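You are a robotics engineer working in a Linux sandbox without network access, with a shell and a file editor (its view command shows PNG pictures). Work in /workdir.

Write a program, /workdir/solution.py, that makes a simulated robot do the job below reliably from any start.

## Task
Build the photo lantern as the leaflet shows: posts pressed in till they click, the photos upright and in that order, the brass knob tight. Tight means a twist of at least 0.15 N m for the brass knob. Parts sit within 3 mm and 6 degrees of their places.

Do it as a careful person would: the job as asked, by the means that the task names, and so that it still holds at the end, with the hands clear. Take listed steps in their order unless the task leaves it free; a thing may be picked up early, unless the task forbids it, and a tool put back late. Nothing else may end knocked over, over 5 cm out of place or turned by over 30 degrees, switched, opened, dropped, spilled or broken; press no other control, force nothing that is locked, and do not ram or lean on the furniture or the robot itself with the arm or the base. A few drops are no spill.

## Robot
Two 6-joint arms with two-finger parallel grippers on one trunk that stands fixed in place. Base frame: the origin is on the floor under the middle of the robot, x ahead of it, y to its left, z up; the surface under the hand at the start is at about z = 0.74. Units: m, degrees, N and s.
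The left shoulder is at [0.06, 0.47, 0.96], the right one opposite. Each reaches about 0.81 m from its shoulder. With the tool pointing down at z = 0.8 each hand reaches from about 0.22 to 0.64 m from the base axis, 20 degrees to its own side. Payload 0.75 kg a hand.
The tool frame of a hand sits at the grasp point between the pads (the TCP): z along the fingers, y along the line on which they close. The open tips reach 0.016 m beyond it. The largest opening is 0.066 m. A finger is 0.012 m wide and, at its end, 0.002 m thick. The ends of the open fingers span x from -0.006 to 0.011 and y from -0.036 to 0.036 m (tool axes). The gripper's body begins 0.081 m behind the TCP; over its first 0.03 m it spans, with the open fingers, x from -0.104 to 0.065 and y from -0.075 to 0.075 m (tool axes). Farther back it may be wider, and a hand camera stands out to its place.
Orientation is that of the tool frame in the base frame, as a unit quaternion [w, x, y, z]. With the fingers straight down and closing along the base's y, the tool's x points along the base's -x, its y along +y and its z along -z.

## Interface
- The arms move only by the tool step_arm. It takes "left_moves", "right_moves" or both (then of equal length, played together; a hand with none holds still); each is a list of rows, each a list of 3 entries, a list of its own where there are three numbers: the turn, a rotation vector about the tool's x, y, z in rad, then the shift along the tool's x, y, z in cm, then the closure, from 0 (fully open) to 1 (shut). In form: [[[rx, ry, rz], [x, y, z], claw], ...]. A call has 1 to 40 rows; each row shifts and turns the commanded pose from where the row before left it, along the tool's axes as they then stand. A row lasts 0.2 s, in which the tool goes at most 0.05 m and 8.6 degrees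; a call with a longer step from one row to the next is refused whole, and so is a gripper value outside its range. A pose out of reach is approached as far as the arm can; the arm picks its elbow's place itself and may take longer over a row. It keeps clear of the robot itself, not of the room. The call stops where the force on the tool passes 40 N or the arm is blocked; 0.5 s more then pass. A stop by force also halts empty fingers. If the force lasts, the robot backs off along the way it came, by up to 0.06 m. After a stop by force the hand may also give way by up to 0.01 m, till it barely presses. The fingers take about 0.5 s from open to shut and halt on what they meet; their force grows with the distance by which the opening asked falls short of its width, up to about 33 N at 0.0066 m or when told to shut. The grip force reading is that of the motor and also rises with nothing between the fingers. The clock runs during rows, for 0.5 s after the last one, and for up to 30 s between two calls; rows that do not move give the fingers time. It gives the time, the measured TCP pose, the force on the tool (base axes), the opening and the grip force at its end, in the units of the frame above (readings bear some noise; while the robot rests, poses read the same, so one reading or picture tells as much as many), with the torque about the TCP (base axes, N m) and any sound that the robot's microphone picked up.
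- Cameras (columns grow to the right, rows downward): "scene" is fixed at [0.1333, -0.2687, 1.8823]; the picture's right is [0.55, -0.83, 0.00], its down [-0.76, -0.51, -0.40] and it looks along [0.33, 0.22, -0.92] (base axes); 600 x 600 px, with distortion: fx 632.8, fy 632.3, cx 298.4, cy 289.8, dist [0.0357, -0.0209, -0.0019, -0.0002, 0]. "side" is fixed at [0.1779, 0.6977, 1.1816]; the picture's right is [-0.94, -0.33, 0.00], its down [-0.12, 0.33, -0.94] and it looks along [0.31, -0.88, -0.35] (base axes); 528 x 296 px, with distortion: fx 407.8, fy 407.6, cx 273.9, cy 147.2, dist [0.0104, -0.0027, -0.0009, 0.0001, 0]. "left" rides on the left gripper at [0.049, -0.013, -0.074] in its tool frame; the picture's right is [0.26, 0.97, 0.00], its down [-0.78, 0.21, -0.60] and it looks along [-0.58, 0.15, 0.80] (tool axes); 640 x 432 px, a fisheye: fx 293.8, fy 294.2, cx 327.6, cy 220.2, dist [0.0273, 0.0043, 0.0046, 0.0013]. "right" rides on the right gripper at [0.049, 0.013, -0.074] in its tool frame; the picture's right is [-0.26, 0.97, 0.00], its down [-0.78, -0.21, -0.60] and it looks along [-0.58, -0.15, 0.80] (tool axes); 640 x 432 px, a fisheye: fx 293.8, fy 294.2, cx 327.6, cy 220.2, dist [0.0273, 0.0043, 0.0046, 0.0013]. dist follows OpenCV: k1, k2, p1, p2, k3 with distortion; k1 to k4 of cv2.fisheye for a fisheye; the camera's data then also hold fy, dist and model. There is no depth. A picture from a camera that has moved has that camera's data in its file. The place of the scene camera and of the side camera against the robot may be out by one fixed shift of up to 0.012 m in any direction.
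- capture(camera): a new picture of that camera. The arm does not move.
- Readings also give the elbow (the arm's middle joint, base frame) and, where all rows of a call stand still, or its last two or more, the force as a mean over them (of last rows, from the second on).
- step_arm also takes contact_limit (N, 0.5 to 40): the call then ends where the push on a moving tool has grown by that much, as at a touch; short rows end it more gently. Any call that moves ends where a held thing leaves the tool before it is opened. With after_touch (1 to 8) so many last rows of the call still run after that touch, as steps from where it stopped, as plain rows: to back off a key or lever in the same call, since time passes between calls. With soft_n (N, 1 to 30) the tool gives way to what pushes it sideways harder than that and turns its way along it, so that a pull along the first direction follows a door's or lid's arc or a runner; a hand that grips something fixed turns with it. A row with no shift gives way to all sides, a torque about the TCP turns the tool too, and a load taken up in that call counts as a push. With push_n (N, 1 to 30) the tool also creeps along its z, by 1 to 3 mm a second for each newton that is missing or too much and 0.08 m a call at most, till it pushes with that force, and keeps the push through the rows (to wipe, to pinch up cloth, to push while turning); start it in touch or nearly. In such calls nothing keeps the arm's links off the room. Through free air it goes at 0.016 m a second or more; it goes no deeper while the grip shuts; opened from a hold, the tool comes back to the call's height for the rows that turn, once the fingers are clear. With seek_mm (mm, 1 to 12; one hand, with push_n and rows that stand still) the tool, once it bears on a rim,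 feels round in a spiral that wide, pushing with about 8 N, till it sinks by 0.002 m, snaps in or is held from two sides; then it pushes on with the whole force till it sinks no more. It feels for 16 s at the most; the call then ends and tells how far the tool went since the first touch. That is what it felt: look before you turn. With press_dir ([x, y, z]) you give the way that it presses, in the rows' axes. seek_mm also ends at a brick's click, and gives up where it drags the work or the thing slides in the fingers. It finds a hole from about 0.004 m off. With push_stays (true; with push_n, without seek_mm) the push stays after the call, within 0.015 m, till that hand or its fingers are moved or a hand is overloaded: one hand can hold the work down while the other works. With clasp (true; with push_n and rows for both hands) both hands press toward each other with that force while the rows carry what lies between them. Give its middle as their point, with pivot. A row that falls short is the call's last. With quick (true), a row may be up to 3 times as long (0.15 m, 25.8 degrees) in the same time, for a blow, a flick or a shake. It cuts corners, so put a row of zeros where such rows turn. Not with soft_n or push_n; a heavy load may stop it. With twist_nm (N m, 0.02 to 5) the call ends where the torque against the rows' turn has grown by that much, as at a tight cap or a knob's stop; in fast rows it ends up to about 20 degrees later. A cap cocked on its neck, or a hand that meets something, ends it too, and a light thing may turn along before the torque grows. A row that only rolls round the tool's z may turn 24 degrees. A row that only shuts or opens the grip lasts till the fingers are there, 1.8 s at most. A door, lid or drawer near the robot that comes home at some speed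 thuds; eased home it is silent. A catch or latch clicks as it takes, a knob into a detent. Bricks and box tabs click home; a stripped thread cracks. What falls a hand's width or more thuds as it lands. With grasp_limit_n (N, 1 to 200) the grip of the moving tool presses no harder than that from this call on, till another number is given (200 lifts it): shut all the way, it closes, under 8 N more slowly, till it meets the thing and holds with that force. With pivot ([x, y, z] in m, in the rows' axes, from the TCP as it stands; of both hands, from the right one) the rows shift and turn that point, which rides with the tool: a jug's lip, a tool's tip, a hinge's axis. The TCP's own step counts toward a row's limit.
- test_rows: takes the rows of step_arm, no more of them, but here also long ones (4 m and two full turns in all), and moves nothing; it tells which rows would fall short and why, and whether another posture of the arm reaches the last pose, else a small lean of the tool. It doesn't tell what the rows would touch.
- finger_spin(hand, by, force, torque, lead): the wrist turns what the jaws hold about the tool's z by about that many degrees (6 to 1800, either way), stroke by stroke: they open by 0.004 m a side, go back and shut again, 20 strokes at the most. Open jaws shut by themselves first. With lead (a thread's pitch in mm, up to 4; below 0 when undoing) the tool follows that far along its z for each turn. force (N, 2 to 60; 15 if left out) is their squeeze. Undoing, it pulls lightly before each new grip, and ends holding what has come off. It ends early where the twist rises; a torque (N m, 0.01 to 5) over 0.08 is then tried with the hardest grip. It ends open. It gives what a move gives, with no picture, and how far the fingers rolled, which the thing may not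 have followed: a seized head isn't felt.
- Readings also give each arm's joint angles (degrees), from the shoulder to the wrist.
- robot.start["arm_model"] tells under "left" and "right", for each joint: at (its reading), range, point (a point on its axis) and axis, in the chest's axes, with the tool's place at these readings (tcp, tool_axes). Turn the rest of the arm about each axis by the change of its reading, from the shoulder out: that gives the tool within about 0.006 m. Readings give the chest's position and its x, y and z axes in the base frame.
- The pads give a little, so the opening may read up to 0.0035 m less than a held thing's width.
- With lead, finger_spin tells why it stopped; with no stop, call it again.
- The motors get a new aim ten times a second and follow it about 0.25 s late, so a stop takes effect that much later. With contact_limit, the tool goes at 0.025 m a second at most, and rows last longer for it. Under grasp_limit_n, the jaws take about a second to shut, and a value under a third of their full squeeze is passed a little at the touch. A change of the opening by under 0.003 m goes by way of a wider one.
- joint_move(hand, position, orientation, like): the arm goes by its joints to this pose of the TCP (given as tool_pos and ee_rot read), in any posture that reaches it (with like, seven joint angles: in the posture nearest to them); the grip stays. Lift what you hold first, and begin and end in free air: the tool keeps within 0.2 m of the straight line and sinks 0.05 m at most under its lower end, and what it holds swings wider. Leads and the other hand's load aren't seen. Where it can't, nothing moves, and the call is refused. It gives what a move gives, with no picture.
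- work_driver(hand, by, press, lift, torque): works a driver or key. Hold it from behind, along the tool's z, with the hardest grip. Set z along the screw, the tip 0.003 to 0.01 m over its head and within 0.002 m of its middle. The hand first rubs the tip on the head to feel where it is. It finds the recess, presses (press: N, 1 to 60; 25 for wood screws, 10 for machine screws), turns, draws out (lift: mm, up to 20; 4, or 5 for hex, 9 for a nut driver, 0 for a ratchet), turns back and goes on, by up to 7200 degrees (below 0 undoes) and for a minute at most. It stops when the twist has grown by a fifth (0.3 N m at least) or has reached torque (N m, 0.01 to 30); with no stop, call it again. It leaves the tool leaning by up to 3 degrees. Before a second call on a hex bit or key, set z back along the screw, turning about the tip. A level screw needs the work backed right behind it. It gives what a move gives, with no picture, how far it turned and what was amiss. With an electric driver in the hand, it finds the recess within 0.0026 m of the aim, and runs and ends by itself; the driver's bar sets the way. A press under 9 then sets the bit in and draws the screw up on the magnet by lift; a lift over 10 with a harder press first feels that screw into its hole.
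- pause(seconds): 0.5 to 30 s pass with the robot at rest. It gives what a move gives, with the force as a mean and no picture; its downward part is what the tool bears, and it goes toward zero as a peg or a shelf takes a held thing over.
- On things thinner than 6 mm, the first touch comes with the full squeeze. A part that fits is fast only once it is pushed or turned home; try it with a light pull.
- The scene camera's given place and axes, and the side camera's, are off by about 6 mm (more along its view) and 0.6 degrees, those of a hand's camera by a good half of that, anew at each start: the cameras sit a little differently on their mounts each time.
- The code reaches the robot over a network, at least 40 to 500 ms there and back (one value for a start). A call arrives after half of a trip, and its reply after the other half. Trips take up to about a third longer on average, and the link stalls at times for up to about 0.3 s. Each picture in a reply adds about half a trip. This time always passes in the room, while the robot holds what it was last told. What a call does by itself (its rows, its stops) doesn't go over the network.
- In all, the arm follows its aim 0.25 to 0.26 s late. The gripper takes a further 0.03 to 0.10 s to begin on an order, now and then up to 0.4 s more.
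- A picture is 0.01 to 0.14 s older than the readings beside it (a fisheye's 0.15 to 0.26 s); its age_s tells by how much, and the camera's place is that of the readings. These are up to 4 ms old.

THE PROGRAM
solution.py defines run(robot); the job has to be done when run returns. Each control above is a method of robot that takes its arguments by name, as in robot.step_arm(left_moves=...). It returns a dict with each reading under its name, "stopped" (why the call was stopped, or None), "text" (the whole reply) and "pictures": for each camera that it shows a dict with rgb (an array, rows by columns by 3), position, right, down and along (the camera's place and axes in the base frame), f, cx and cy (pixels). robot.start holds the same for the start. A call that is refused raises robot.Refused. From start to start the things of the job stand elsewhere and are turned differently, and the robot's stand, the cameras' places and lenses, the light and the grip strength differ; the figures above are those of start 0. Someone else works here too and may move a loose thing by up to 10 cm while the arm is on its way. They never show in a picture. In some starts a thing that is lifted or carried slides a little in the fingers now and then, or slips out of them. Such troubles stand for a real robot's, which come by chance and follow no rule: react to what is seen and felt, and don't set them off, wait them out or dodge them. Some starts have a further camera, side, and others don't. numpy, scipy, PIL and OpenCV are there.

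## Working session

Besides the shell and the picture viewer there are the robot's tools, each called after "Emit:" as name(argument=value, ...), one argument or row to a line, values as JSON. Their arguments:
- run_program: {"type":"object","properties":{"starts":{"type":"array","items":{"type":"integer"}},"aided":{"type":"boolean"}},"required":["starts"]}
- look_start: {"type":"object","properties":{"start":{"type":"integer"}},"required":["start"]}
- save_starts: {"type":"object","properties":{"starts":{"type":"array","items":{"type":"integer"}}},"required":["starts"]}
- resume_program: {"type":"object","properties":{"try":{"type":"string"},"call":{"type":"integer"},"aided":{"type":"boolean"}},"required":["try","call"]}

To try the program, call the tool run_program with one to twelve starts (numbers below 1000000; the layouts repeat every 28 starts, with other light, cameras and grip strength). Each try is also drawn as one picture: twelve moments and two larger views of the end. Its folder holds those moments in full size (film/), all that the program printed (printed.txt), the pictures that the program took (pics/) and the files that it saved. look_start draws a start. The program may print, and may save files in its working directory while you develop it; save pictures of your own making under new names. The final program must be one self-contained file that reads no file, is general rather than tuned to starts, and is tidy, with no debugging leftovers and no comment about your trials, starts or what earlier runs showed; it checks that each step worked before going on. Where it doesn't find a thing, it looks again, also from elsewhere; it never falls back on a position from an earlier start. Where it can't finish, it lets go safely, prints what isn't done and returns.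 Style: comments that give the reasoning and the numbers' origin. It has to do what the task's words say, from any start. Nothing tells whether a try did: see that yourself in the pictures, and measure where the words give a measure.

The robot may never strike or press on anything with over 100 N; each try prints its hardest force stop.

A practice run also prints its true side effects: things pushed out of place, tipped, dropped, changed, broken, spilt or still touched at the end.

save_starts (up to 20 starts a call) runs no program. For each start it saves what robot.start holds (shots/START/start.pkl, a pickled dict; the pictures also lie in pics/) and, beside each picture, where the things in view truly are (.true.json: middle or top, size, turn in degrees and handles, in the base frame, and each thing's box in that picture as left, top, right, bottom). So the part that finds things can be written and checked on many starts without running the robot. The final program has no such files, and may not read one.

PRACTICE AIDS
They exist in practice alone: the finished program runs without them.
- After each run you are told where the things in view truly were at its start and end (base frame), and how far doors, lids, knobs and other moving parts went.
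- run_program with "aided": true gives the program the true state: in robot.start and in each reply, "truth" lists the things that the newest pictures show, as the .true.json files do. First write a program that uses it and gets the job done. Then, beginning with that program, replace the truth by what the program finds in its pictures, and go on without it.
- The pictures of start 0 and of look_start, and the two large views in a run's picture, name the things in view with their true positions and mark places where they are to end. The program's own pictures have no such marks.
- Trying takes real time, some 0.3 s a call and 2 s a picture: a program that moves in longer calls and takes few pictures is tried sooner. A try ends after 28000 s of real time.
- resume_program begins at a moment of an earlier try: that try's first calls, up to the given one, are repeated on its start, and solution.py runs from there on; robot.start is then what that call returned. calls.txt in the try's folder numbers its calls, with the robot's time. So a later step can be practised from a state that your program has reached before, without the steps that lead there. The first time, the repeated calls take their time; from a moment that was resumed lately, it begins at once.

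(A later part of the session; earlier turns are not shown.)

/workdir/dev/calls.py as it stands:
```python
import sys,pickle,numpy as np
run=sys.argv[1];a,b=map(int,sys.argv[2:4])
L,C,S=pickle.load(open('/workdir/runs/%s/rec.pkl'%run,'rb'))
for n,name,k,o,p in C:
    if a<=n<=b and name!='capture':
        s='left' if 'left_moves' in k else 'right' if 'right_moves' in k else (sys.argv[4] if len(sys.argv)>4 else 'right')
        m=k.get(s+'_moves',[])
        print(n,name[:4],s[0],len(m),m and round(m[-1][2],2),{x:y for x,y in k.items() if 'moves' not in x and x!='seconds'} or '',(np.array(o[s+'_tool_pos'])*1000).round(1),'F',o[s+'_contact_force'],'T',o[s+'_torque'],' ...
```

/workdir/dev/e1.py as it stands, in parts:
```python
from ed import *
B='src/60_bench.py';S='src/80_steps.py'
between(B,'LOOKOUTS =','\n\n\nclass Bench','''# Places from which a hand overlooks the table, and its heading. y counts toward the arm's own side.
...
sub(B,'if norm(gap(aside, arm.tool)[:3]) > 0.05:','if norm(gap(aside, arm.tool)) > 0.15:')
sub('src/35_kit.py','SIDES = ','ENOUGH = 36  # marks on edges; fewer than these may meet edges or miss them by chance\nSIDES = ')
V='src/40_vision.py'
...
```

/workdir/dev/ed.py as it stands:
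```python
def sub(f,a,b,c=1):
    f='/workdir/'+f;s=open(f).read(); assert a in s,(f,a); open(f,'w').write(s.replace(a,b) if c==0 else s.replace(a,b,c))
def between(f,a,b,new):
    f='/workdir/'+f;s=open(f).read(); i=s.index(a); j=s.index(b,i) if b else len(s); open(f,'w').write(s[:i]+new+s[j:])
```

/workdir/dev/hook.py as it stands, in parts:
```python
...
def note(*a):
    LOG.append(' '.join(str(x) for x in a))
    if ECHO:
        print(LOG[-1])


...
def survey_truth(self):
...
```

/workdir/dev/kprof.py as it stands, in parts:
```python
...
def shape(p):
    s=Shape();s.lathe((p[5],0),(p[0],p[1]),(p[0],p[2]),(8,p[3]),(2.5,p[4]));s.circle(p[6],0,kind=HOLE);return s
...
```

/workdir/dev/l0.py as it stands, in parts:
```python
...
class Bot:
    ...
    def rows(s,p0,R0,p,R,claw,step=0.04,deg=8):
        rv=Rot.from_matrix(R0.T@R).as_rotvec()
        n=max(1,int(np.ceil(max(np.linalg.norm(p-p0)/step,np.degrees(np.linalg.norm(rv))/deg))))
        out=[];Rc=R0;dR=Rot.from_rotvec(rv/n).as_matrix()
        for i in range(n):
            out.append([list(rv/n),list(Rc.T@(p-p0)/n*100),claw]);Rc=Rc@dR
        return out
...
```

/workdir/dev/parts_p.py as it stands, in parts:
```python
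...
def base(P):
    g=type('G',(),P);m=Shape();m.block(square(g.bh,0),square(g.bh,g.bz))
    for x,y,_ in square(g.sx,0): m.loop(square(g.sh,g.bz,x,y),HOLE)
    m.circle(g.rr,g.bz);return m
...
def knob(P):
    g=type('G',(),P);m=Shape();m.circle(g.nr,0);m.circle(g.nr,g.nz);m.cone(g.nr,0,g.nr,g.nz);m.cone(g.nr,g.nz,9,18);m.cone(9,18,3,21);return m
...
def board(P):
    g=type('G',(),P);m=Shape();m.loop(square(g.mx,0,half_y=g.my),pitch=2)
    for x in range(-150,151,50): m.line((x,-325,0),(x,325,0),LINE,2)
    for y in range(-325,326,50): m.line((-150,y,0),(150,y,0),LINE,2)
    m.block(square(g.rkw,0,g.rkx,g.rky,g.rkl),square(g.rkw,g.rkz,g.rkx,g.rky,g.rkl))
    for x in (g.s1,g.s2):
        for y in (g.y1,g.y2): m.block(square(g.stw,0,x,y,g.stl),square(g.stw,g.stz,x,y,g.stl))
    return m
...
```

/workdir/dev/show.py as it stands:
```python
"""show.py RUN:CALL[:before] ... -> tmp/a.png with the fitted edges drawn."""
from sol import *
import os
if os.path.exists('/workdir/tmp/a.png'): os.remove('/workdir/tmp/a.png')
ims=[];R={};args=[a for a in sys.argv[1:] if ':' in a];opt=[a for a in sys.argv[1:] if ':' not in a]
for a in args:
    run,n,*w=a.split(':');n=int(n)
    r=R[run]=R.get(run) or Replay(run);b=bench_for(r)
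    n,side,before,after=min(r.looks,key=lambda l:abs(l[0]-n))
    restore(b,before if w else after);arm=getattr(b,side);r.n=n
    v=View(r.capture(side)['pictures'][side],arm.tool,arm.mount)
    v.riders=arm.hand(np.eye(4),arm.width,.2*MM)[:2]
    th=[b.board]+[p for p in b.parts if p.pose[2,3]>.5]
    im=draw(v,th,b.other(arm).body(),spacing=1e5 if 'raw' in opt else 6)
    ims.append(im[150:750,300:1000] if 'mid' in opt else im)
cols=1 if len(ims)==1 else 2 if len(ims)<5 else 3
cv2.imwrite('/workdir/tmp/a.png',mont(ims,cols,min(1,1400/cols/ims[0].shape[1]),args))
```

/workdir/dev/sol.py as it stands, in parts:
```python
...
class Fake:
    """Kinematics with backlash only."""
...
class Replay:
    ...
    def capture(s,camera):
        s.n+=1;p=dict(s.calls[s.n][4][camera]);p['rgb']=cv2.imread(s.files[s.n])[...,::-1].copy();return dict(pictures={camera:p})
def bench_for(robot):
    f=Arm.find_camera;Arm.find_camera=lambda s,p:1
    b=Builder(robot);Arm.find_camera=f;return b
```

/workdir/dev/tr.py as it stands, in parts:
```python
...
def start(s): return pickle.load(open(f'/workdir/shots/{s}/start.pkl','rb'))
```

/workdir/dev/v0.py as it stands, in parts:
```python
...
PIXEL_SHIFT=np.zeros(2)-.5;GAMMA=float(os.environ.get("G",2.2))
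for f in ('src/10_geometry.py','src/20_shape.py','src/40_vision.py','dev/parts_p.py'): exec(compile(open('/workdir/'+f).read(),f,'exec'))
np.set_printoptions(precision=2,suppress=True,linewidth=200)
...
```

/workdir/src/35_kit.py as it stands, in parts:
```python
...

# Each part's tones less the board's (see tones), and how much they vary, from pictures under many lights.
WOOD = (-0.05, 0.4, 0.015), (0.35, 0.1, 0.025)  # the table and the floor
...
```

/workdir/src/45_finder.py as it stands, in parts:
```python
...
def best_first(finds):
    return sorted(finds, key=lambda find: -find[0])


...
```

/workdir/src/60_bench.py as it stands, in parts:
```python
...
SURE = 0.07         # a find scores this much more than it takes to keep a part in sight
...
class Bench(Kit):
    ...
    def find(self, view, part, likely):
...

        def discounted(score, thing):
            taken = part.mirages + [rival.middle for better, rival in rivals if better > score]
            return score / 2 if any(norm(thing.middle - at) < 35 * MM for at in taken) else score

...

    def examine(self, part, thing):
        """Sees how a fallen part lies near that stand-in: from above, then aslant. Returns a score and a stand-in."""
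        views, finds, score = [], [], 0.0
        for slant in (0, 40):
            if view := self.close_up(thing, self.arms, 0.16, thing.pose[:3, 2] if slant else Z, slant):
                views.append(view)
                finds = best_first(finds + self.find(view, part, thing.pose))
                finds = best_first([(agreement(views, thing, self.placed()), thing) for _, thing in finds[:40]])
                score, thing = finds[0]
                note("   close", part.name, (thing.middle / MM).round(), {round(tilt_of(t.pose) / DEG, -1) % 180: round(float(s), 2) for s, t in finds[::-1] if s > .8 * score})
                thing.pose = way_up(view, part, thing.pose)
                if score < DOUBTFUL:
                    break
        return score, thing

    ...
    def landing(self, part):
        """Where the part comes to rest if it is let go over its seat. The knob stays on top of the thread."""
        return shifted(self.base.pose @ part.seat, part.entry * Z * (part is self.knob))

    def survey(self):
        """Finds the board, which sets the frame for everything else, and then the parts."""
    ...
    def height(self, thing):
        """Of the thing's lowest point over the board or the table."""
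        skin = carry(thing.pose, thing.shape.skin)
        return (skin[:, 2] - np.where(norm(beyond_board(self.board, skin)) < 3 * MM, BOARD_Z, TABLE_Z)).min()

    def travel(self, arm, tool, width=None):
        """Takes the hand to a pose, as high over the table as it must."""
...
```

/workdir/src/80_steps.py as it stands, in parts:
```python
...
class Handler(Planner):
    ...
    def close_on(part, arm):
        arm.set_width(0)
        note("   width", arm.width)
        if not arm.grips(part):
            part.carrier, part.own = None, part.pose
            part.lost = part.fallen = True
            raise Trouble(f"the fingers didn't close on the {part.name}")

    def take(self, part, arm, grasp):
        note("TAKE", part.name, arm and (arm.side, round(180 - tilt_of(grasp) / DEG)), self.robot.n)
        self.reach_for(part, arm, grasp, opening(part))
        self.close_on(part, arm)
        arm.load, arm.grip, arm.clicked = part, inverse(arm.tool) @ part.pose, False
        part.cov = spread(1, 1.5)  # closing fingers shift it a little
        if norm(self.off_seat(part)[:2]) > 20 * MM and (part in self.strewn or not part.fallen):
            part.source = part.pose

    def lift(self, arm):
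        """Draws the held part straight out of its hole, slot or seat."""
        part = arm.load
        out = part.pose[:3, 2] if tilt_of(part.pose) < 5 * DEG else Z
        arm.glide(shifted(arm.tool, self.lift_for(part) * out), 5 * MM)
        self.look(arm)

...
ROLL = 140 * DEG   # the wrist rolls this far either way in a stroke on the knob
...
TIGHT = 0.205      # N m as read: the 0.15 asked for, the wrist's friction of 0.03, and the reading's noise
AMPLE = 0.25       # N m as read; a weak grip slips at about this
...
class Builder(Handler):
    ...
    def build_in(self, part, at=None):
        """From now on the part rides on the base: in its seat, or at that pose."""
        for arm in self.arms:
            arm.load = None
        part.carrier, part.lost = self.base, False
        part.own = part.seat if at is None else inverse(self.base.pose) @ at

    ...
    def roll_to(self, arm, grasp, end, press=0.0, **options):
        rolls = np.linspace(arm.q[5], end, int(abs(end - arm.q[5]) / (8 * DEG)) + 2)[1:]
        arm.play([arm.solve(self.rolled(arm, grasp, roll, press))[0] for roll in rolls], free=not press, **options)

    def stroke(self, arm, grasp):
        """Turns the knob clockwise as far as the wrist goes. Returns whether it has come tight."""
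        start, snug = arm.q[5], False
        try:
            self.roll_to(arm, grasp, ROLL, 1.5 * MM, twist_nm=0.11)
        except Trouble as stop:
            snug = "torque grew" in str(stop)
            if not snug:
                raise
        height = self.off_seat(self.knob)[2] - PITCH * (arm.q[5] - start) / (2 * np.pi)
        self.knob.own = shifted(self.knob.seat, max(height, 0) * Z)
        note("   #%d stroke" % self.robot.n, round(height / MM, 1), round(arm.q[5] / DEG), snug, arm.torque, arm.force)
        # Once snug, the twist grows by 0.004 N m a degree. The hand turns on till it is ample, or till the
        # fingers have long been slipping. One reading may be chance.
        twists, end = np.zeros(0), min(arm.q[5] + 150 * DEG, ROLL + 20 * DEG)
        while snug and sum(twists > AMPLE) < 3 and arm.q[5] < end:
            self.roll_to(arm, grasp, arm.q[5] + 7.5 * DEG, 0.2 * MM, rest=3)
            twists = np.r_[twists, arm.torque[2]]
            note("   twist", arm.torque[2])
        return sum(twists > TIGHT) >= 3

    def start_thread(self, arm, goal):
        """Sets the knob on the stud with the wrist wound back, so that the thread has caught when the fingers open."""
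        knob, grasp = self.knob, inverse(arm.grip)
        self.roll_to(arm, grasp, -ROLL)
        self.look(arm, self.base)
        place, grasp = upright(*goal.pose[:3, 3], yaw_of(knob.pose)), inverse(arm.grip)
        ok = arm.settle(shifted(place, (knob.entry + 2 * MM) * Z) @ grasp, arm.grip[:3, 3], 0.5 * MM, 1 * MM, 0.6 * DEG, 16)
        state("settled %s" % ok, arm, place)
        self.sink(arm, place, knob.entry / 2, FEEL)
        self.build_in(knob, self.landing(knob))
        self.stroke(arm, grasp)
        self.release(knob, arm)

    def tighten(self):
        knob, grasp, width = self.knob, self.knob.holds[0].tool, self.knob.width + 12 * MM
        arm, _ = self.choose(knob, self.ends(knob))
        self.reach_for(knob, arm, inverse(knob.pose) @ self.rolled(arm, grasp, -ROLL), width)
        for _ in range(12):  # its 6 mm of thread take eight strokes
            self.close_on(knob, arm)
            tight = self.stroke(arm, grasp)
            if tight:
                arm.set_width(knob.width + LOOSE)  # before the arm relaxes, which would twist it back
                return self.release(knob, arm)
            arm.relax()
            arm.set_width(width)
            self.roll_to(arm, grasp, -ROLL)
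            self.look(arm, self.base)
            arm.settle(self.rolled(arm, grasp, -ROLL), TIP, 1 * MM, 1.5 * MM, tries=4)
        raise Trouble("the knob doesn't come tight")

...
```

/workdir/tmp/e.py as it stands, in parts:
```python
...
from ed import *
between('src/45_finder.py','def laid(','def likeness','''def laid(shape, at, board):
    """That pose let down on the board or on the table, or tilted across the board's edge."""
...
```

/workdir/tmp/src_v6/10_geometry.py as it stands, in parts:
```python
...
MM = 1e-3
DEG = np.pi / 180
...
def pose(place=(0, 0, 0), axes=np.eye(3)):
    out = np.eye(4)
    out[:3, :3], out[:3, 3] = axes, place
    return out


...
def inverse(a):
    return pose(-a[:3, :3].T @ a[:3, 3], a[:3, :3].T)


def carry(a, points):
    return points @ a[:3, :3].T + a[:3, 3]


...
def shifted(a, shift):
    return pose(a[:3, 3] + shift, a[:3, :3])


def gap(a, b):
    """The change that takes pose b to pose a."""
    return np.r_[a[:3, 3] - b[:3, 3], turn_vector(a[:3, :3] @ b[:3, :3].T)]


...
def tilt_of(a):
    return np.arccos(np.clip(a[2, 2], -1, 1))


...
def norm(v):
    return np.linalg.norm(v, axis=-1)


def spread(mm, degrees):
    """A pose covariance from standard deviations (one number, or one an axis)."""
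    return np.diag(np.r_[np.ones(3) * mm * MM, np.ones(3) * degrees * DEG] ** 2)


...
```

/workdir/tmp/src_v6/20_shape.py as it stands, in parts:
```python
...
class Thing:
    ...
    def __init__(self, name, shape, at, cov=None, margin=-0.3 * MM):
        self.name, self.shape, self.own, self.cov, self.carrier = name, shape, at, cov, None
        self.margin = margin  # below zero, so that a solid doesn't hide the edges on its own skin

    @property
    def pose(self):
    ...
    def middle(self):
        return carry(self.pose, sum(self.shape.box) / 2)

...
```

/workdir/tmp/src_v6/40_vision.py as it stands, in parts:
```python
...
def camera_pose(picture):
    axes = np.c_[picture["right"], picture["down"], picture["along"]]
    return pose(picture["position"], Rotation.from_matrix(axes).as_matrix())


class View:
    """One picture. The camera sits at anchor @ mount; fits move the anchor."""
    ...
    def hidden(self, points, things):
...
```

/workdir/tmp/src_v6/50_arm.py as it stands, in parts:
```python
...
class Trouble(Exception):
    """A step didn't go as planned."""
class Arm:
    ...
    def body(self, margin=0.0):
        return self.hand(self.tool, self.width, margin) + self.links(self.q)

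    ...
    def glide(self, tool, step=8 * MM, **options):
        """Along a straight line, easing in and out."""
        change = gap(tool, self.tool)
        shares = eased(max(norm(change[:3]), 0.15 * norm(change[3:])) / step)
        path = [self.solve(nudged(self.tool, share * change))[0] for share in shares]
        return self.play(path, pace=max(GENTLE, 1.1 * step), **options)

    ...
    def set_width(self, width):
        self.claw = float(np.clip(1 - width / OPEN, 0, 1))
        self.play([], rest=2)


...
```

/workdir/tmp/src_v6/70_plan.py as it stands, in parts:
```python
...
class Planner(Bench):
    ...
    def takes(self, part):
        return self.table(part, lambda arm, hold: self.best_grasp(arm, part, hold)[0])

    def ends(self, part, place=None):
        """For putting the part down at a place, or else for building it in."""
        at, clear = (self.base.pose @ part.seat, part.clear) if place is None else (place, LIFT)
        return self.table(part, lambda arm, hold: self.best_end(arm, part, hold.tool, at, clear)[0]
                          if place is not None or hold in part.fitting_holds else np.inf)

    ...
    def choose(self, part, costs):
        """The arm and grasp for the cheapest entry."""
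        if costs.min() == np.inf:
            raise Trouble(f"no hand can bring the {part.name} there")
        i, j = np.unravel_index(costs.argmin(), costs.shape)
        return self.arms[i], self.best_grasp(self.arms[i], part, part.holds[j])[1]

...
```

```bash
cd /workdir/dev; python3 - <<'E'
from ed import *
K,B,S,F='src/35_kit.py','src/60_bench.py','src/80_steps.py','src/45_finder.py'
between(B,'''
        def discounted(score, thing):''','''    def examine(''','''        for i, (score, thing) in enumerate(finds):
            taken = part.mirages + [rival.middle for its_score, rival in rivals if its_score > score]
            if any(norm(thing.middle - at) < 35 * MM for at in taken):
                finds[i], thing.odds = (score / 2, thing), thing.odds / 2
        return best_first(finds)

''')
sub('src/20_shape.py','''own skin
''','''own skin
        self.odds = 1.0       # for a stand-in from a search: how much speaks for it, apart from its edges
''')
sub(S,'''        part.cov = spread(1, 1.5)  # closing''','''        part.mirages.clear()
        part.cov = spread(1, 1.5)  # closing''')
between(S,'''        # Once snug, the twist''','''    def start_thread''','''        # Once snug, the twist grows by 0.004 N m a degree. The hand turns on till it is ample, or till the
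        # fingers have long been slipping. Even then each flat of the knob that they pass turns it a little tighter.
        twists, end = self.knob.twists, min(arm.q[5] + 150 * DEG, ROLL + 20 * DEG)

        def reached(twist, times):  # one reading may be chance
            return np.greater(twists, twist).sum() >= times

        while snug and arm.q[5] < end and not (reached(AMPLE, 3) and reached(TIGHT, 6)):
            self.roll_to(arm, grasp, arm.q[5] + 7.5 * DEG, 0.2 * MM, rest=3)
            twists.append(arm.torque[2])
            note("   twist", arm.torque[2])
        return reached(TIGHT, 6)

''')
sub(S,'''        self.build_in(knob, self.landing(knob))
        self.stroke(arm, grasp)
''','''        self.build_in(knob, self.landing(knob))
        self.stroke(arm, grasp, [])
''')
sub(S,'def stroke(self, arm, grasp):\n        """Turns the knob clockwise as far as the wrist goes. Returns whether it has come tight."""','def stroke(self, arm, grasp, twists):\n        """Turns the knob clockwise as far as the wrist goes, adding to the twists read so far. Returns whether it is tight."""')
sub(S,'twists, end = self.knob.twists, min(','end = min(')
sub(S,'''        for _ in range(12):  # its 6 mm of thread take eight strokes
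            self.close_on(knob, arm)
            tight = self.stroke(arm, grasp)
            if tight:
''','''        twists = []
        for _ in range(16):  # its 6 mm of thread take eight strokes
            self.close_on(knob, arm)
            if self.stroke(arm, grasp, twists):
''')
E
cat > sf2.py <<'E'
"""sf2.py N...: the survey's first view. Prints score, error; ! = accepted at a wrong place."""
from sol import *
for s in sys.argv[1:]:
    if s.isdigit():
        r=Fake(int(s));p=r.start['pictures']['scene']
    else:
        R=Replay(s);r=Fake(int(s.split('start')[1])%28);R.n=min(R.files)-1;p=R.capture('scene')['pictures']['scene']
    b=bench_for(r);survey_truth(b);true=b.board.pose;T={p.name:p.pose for p in b.parts}
    b=bench_for(r);t0=time.time();v=View(p,camera_pose(p));b.scene_view=lambda:v;out=[]
    if not s.isdigit():
        for a in b.arms: a.body=lambda m=0:[]
    def search(view,least):
        back=true@inverse(b.board.pose);blinds=b.left.body(.01)+b.right.body(.01)
        e=gap(true,b.board.pose)
        if norm(e[:2])>.04 or abs(e[5])>.05: out.append('BOARD! %s'%e)
        for t in (b.base,*b.strewn):
            sc,th=b.find(view,t,t.pose)[0];e=norm(gap(back@th.pose,T[t.name])[:2])/MM
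            hid=v.hidden(carry(inverse(back)@T[t.name],t.shape.core),blinds).mean();ok=sc>t.faint+SURE
            if ok: t.pose,t.lost=th.pose,False
            if ok and e>12 or not ok and hid<.3: out.append('%s %.2f %.0f%s'%(t.name[:2],sc,e,'!' if ok else ''))
        return [view]
    b.search=search
    try:
        b.survey();back=true@inverse(b.board.pose)
        bad=[p.name for p in b.photos if norm(gap(back@p.pose,T[p.name])[:2])>.02]
        if bad: out.append('PHOTOS %s'%[x[0] for x in bad])
    except Trouble as e: out.append(str(e))
    print(s[-3:],' | '.join(out),end='; ',flush=True)
print('%.0fs'%(time.time()-t0))
E
export OMP_NUM_THREADS=1; (python3 sf2.py 030_start45 030_start43 $(seq 100 118) > ../tmp/b0.txt 2>&1 & python3 sf2.py $(seq 119 139) > ../tmp/b1.txt 2>&1; wait); cat ../tmp/b0.txt ../tmp/b1.txt
```

```text
t45 ; t43 kn 0.26 3; 100 ; 101 kn 0.30 2; 102 kn 0.28 4; 103 ; 104 kn 0.27 5; 105 kn 0.28 1; 106 ; 107 ; 108 kn 0.31 4; 109 kn 0.29 2; 110 ; 111 ; 112 ; 113 ; 114 ; 115 ; 116 ; 117 ; 118 ; 10s
119 ; 120 kn 0.29 2; 121 kn 0.27 5; 122 ; 123 ; 124 ; 125 kn 0.31 2; 126 ; 127 ; 128 ; 129 ; 130 ; 131 ; 132 ; 133 ; 134 ; 135 ; 136 ; 137 ; 138 ; 139 ; 10s
```

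```bash
cd /workdir/dev; export OMP_NUM_THREADS=1; python3 calls.py 030_start43 126 136 | cut -c1-200; python3 show.py 030_start43:128 030_start43:132 raw; ls ../runs/030_start43/film | tail -4
```

```text
127 step r 25 1.0  [279.7  93.5 897.1] F [0.5, 1.7, 1.1] T [-0.09, 0.05, 0.04] w 0.019 g 33.0 q6 -13.3 
128 paus r 0 []  [279.7  93.3 896.6] F [-0.3, -0.3, 1.9] T [-0.08, 0.05, 0.0] w 0.019 g 32.3 q6 -13.3 
130 step r 2 1.0  [282.8  92.6 894. ] F [-1.5, -5.4, -0.1] T [0.1, -0.02, 0.0] w 0.019 g 33.1 q6 -13.3 
131 step r 5 1.0  [283.7  93.7 886.5] F [0.8, 1.1, 1.6] T [-0.13, 0.06, 0.03] w 0.0 g 25.0 q6 -13.2 
132 paus r 0 []  [283.6  93.6 885.8] F [0.8, -0.4, 1.2] T [-0.11, 0.05, 0.03] w 0.0 g 24.8 q6 -13.2 
134 step r 1 1.0  [282.8  93.1 884.3] F [-0.6, -1.1, -1.1] T [0.09, -0.09, 0.02] w 0.0 g 25.0 q6 -13.3 ['stopped in row 1 (right hand): the held thing left the tool; the commanded pose is now the meas
135 paus r 0 []  [282.8  93.1 884.4] F [-0.1, -0.7, -0.6] T [0.08, -0.01, -0.04] w 0.0 g 25.4 q6 -13.3 
136 step r 2 0.88  [283.1  92.9 884.3] F [1.2, 1.7, 0.1] T [-0.05, 0.07, 0.04] w 0.0082 g 0.0 q6 -13.3 
08_225s.png
09_269s.png
10_299s.png
11_353s.png
```

View /workdir/tmp/a.png

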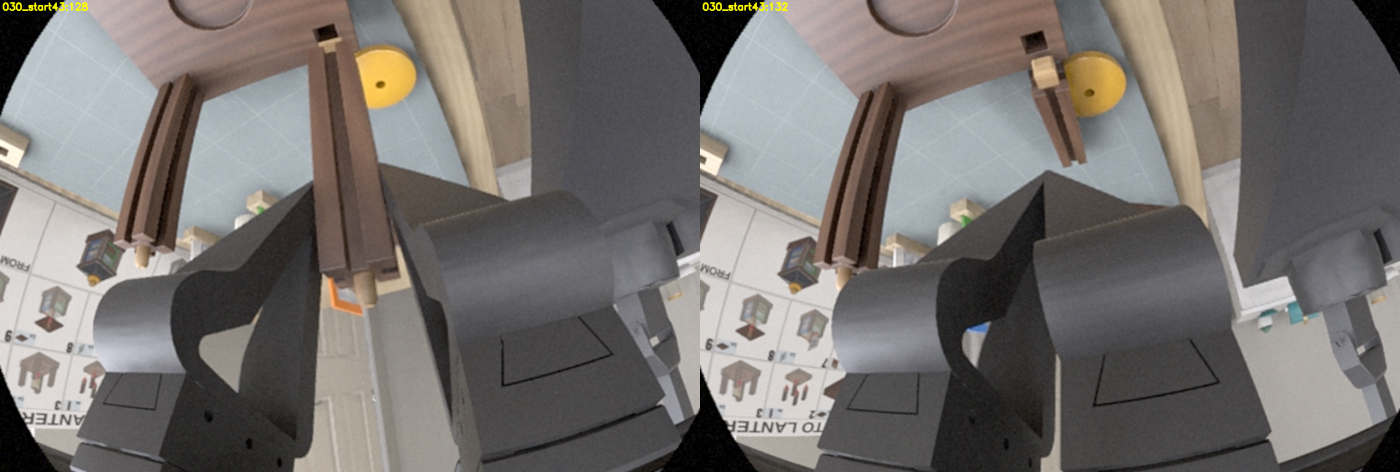

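```bash
cd /workdir; cat > tmp/exp3.py <<'E'


class Enough(BaseException):
    pass


_fit, _stand_up = Builder.fit, Builder.stand_up
DROPPED = []


def tru(self, part):
    t = [t for t in self.robot.truth if part.name.split()[-1] in t['name'].split()[-1]]
    t = min(t, key=lambda t: norm(np.array(t['centre']) - part.middle) - (t.get('tilt', 0) > 8)) if t else None
    note('TRUTH', part.name, t and (t['centre'], t.get('tilt')), part.middle.round(3) * 1000, round(tilt_of(part.pose) / DEG), part.lost)


def fit(self, part):
    if part not in self.posts or self.robot.t > 1300:
        raise Enough()
    if part in DROPPED or part.fallen and part.toppled:
        tru(self, part)
        _fit(self, part)
        return note('MOVE DONE', self.posts.index(part), round(self.robot.t))
    rng = np.random.default_rng(int(abs(self.robot.start['left_tool_pos'][1]) * 1e4) + len(DROPPED))
    arm, grasp = self.choose(part, self.takes(part) + self.ends(part))
    self.take(part, arm, grasp)
    self.lift(arm)
    kind = rng.integers(5)
    over = shifted(self.base.pose @ part.seat, part.clear * Z + np.r_[rng.normal(size=2) * 3 * MM, 0]) @ inverse(arm.grip)
    if kind >= 3:
        self.travel(arm, over)
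    elif kind >= 1:
        play = arm.play; arm.play = lambda rows, **k: play(rows[:int(len(rows) * rng.uniform(.2, .8)) + 1], **k)
        self.travel(arm, over); del arm.play
    else:
        arm.glide(shifted(arm.tool, np.r_[rng.normal(size=2) * 3 * MM, 0]))
    DROPPED.append(part)
    note('TROUBLE DROP', kind, round(self.height(part) / MM))
    arm.load = None; arm.set_width(.06); arm.glide(arm.tool @ pose(-.04 * Z)); arm.set_width(0); arm.load = part
    raise Trouble('dropped')


Builder.fit = fit
_run1 = _run


def _run(robot):
    with contextlib.suppress(Enough):
        _run1(robot)
E
python3 build.py dev tmp/exp3.py; sed -n 95,269p src/50_arm.py
```

```text
2572 lines
        q, stretch = self.solve(tool, 1)
        spare = np.minimum(q - LOWEST, HIGHEST - q).min()
        if stretch > STRETCH + MM or spare < -DEG:
            return np.inf
        return (max(0, stretch - STRETCH + 0.035) / 0.03) ** 2 + max(0, 1 - spare / (20 * DEG)) ** 2 \
            + 0.04 * (q[3] ** 2 + q[5] ** 2) + MARGINAL * (stretch > STRETCH - 6 * MM or spare < 3 * DEG)

    def hand(self, tool, width, margin=-0.3 * MM):
        """The two fingers and the palm."""
        fingers = [Thing("finger", FINGERS[s], tool @ pose(s * width / 2 * Y), margin=margin) for s in FINGERS]
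        return fingers + [Thing("palm", PALM, tool, margin=margin)]

    def links(self, q):
        return [Thing("link", LINK, at) for at in self.chain(q)[:2]]

    def body(self, margin=0.0):
        return self.hand(self.tool, self.width, margin) + self.links(self.q)

    # -- What the readings and the camera tell

    def read(self, reply):
        def value(name):
            return np.array(reply[f"{self.side}_{name}"])

        self.width, self.force, self.torque = float(value("width")), value("contact_force"), value("torque")
        self.reading = pose(value("tool_pos"), Rotation.from_quat(np.roll(value("ee_rot"), -1)).as_matrix())
        # The joints read to 0.1 degrees, which is 1 mm at the hand; the pose fills in the rest.
        q = value("joint angles")[[0, 1, 3, 4, 5, 6]] * self.signs * DEG
        _, _, tool, jacobian = self.chain(q)
        weighted = jacobian.T @ np.linalg.inv(spread(0.04, 0.04))
        self.q = q + np.linalg.solve(weighted @ jacobian + np.eye(6) / (0.1 * DEG) ** 2, weighted @ gap(self.reading, tool))
        self.follow()

    def follow(self):
        self.tool = self.tool_at(self.q)
        if self.load:
            now = self.tool @ self.grip
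            self.load.cov = turned_cov(self.load.cov, now[:3, :3] @ self.load.pose[:3, :3].T)
            self.load.pose = now

    def grips(self, part):
        """Whether the opening fits the part; the pads give by about 1 mm."""
        return abs(self.width + MM - part.width) < min(0.4 * part.width, 4 * MM)

    def snap(self):
        """A view from the hand's camera, and the covariance of the tool's pose in it."""
        self.call("pause", seconds=0.5)  # a picture is up to 0.26 s old
        picture = self.robot.capture(camera=self.side)["pictures"][self.side]
        fading = np.ones(len(self.errors))
        fading[LOCAL] = 0.9 * np.exp(-norm(self.q - self.looked_from) / (25 * DEG))
        self.errors = self.errors * fading
        self.doubt = self.doubt * np.outer(fading, fading) + np.diag(1 - fading ** 2)
        self.looked_from = self.q
        self.follow()
        self.view = View(picture, self.tool, self.mount)
        self.view.riders = self.hand(np.eye(4), self.width, 1.2 * MM)[:2]
        return self.view, self.tool_cov()

    def imagined_view(self, tool):
        """The camera with the open hand at that pose; its picture means nothing."""
        view = copy.copy(self.view)
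        view.anchor, view.riders = tool, self.hand(np.eye(4), OPEN)[:2]
        return view

    def tool_cov(self):
        terms = self.error_terms(self.q)
        return terms @ self.doubt @ terms.T

    def unsure(self):
        """About how far the tool may be from where it is thought to be."""
        return np.trace(self.tool_cov()[:3, :3]) ** 0.5

    def forget(self):
        self.doubt = 0.75 * self.doubt + 0.25 * np.eye(len(self.doubt))

    def learn(self, tool, cov):
        """A Kalman update of the errors, from the tool's pose and covariance after a fit."""
        before = self.tool_cov()
        gain = self.doubt @ self.error_terms(self.q).T @ np.linalg.inv(before)
        as_read = self.chain(self.q)[2]
        self.errors = self.errors + gain @ (gap(tool, as_read) - gap(self.tool, as_read))
        self.doubt = self.doubt + gain @ (cov - before) @ gain.T
        self.follow()

    def find_camera(self, picture):
        """The camera sits a few millimetres off its stated place: the fingers' edges tell where."""
        view = View(picture, np.eye(4), self.mount)
        fit = view.find_self(self.hand(np.eye(4), self.width)[:2], spread(3.4, 0.25))
        self.mount = view.camera
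        return fit.share()

    # -- Moving

    def call(self, name, **arguments):
        reply = getattr(self.robot, name)(**arguments)
        self.read(reply)
        self.clicked = self.clicked or "snap" in reply["text"].partition("heard")[2]
        return reply

    def balanced(self, q):
        """The command that just carries the arm's weight at these joint angles."""
        return q + SAG * self.chain(q)[3][2]

    def play(self, path, rest=0, free=True, pace=GENTLE, **options):
        """Goes through joint angles, with each joint's command led past its friction.

        In free air, a joint that ends off its goal shows that its lead was misjudged.
        In touch (free is False) it is being held back, and nothing is learnt from it.
        """
        rows, goal, sense = [], self.q, np.zeros(6)
        now = self.chain(self.aim)[2]
        for q in path:
            q = np.clip(q, LOWEST - 1.5 * DEG, HIGHEST + 1.5 * DEG)
            moves = abs(q - goal) > 0.02 * DEG
            sense, goal = np.where(moves, np.sign(q - goal), sense), np.where(moves, q, goal)
            self.aim = self.balanced(goal) + sense * self.friction
            before, now = now, self.chain(self.aim)[2]
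            rows += rows_for(inverse(before) @ now, self.claw, pace)
        rows += rows_for(np.eye(4), self.claw, pace) * rest
        for first in range(0, len(rows), 40):
            reply = self.call("step_arm", **{self.side + "_moves": rows[first:first + 40]}, **options)
            if reply["stopped"] or "out of reach" in reply["text"]:
                self.aim = self.balanced(self.q)
                raise Trouble(reply["stopped"] or "out of reach")
        if free and len(path):
            # A miss within the tool's wander is mostly chance, so only a part of it counts.
            to_joints = np.linalg.inv(self.chain(goal)[3])
            miss, wander = goal - self.q, 2 * np.diag(to_joints @ WANDER @ to_joints.T) ** 0.5
            chance = np.clip(miss, -wander, wander)
            self.aim = self.aim - miss + 0.6 * chance
            self.friction = np.clip(self.friction + 0.08 * sense * chance, FRICTION / 2, FRICTION * 2)
        return reply

    def glide(self, tool, step=8 * MM, **options):
        """Along a straight line, easing in and out."""
        change = gap(tool, self.tool)
        shares = eased(max(norm(change[:3]), 0.15 * norm(change[3:])) / step)
        path = [self.solve(nudged(self.tool, share * change))[0] for share in shares]
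        return self.play(path, pace=max(GENTLE, 1.1 * step), **options)

    def settle(self, tool, point=np.zeros(3), sideways=0.6 * MM, height=1.5 * MM, angle=0.8 * DEG, tries=8):
        """Small steps, till the point (in the tool's frame) is where that pose of the tool puts it."""
        for _ in range(tries):
            miss = gap(tool @ pose(point), self.tool @ pose(point))
            if norm(miss[:2]) < sideways and abs(miss[2]) < height and norm(miss[3:]) < angle:
                return True
            if norm(self.force) > TOUCH:
                self.relax()
                break
            step = self.solve(tool)[0] - self.q
            self.play([self.q + np.clip(step, -3 * DEG, 3 * DEG)])
        return False

    def relax(self):
        """Brings the command back to where the hand is, so that it presses on nothing."""
        self.play([self.q], free=False)

    def set_width(self, width):
        self.claw = float(np.clip(1 - width / OPEN, 0, 1))
        self.play([], rest=2)


def rows_for(step, claw, pace):
    """Rows for step_arm that make this step, each no longer than pace and within a row's limit of 8.6 degrees."""
    about = turn_vector(step[:3, :3])
    count = int(max(norm(step[:3, 3]) / pace, norm(about) / (8.3 * DEG))) + 1
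    return [[(about / count).tolist(), (turn(-about * i / count) @ step[:3, 3] * 100 / count).tolist(), claw]
            for i in range(count)]


def eased(steps):
    """Shares of a way that is so many full steps long, with shorter steps at both ends."""
    count = int(np.ceil(steps + min(steps, 2)))
    speed = np.minimum(np.minimum(np.arange(count), np.arange(count)[::-1]) + 1, 3)
    return np.cumsum(speed) / speed.sum() if count else np.ones(1)
```

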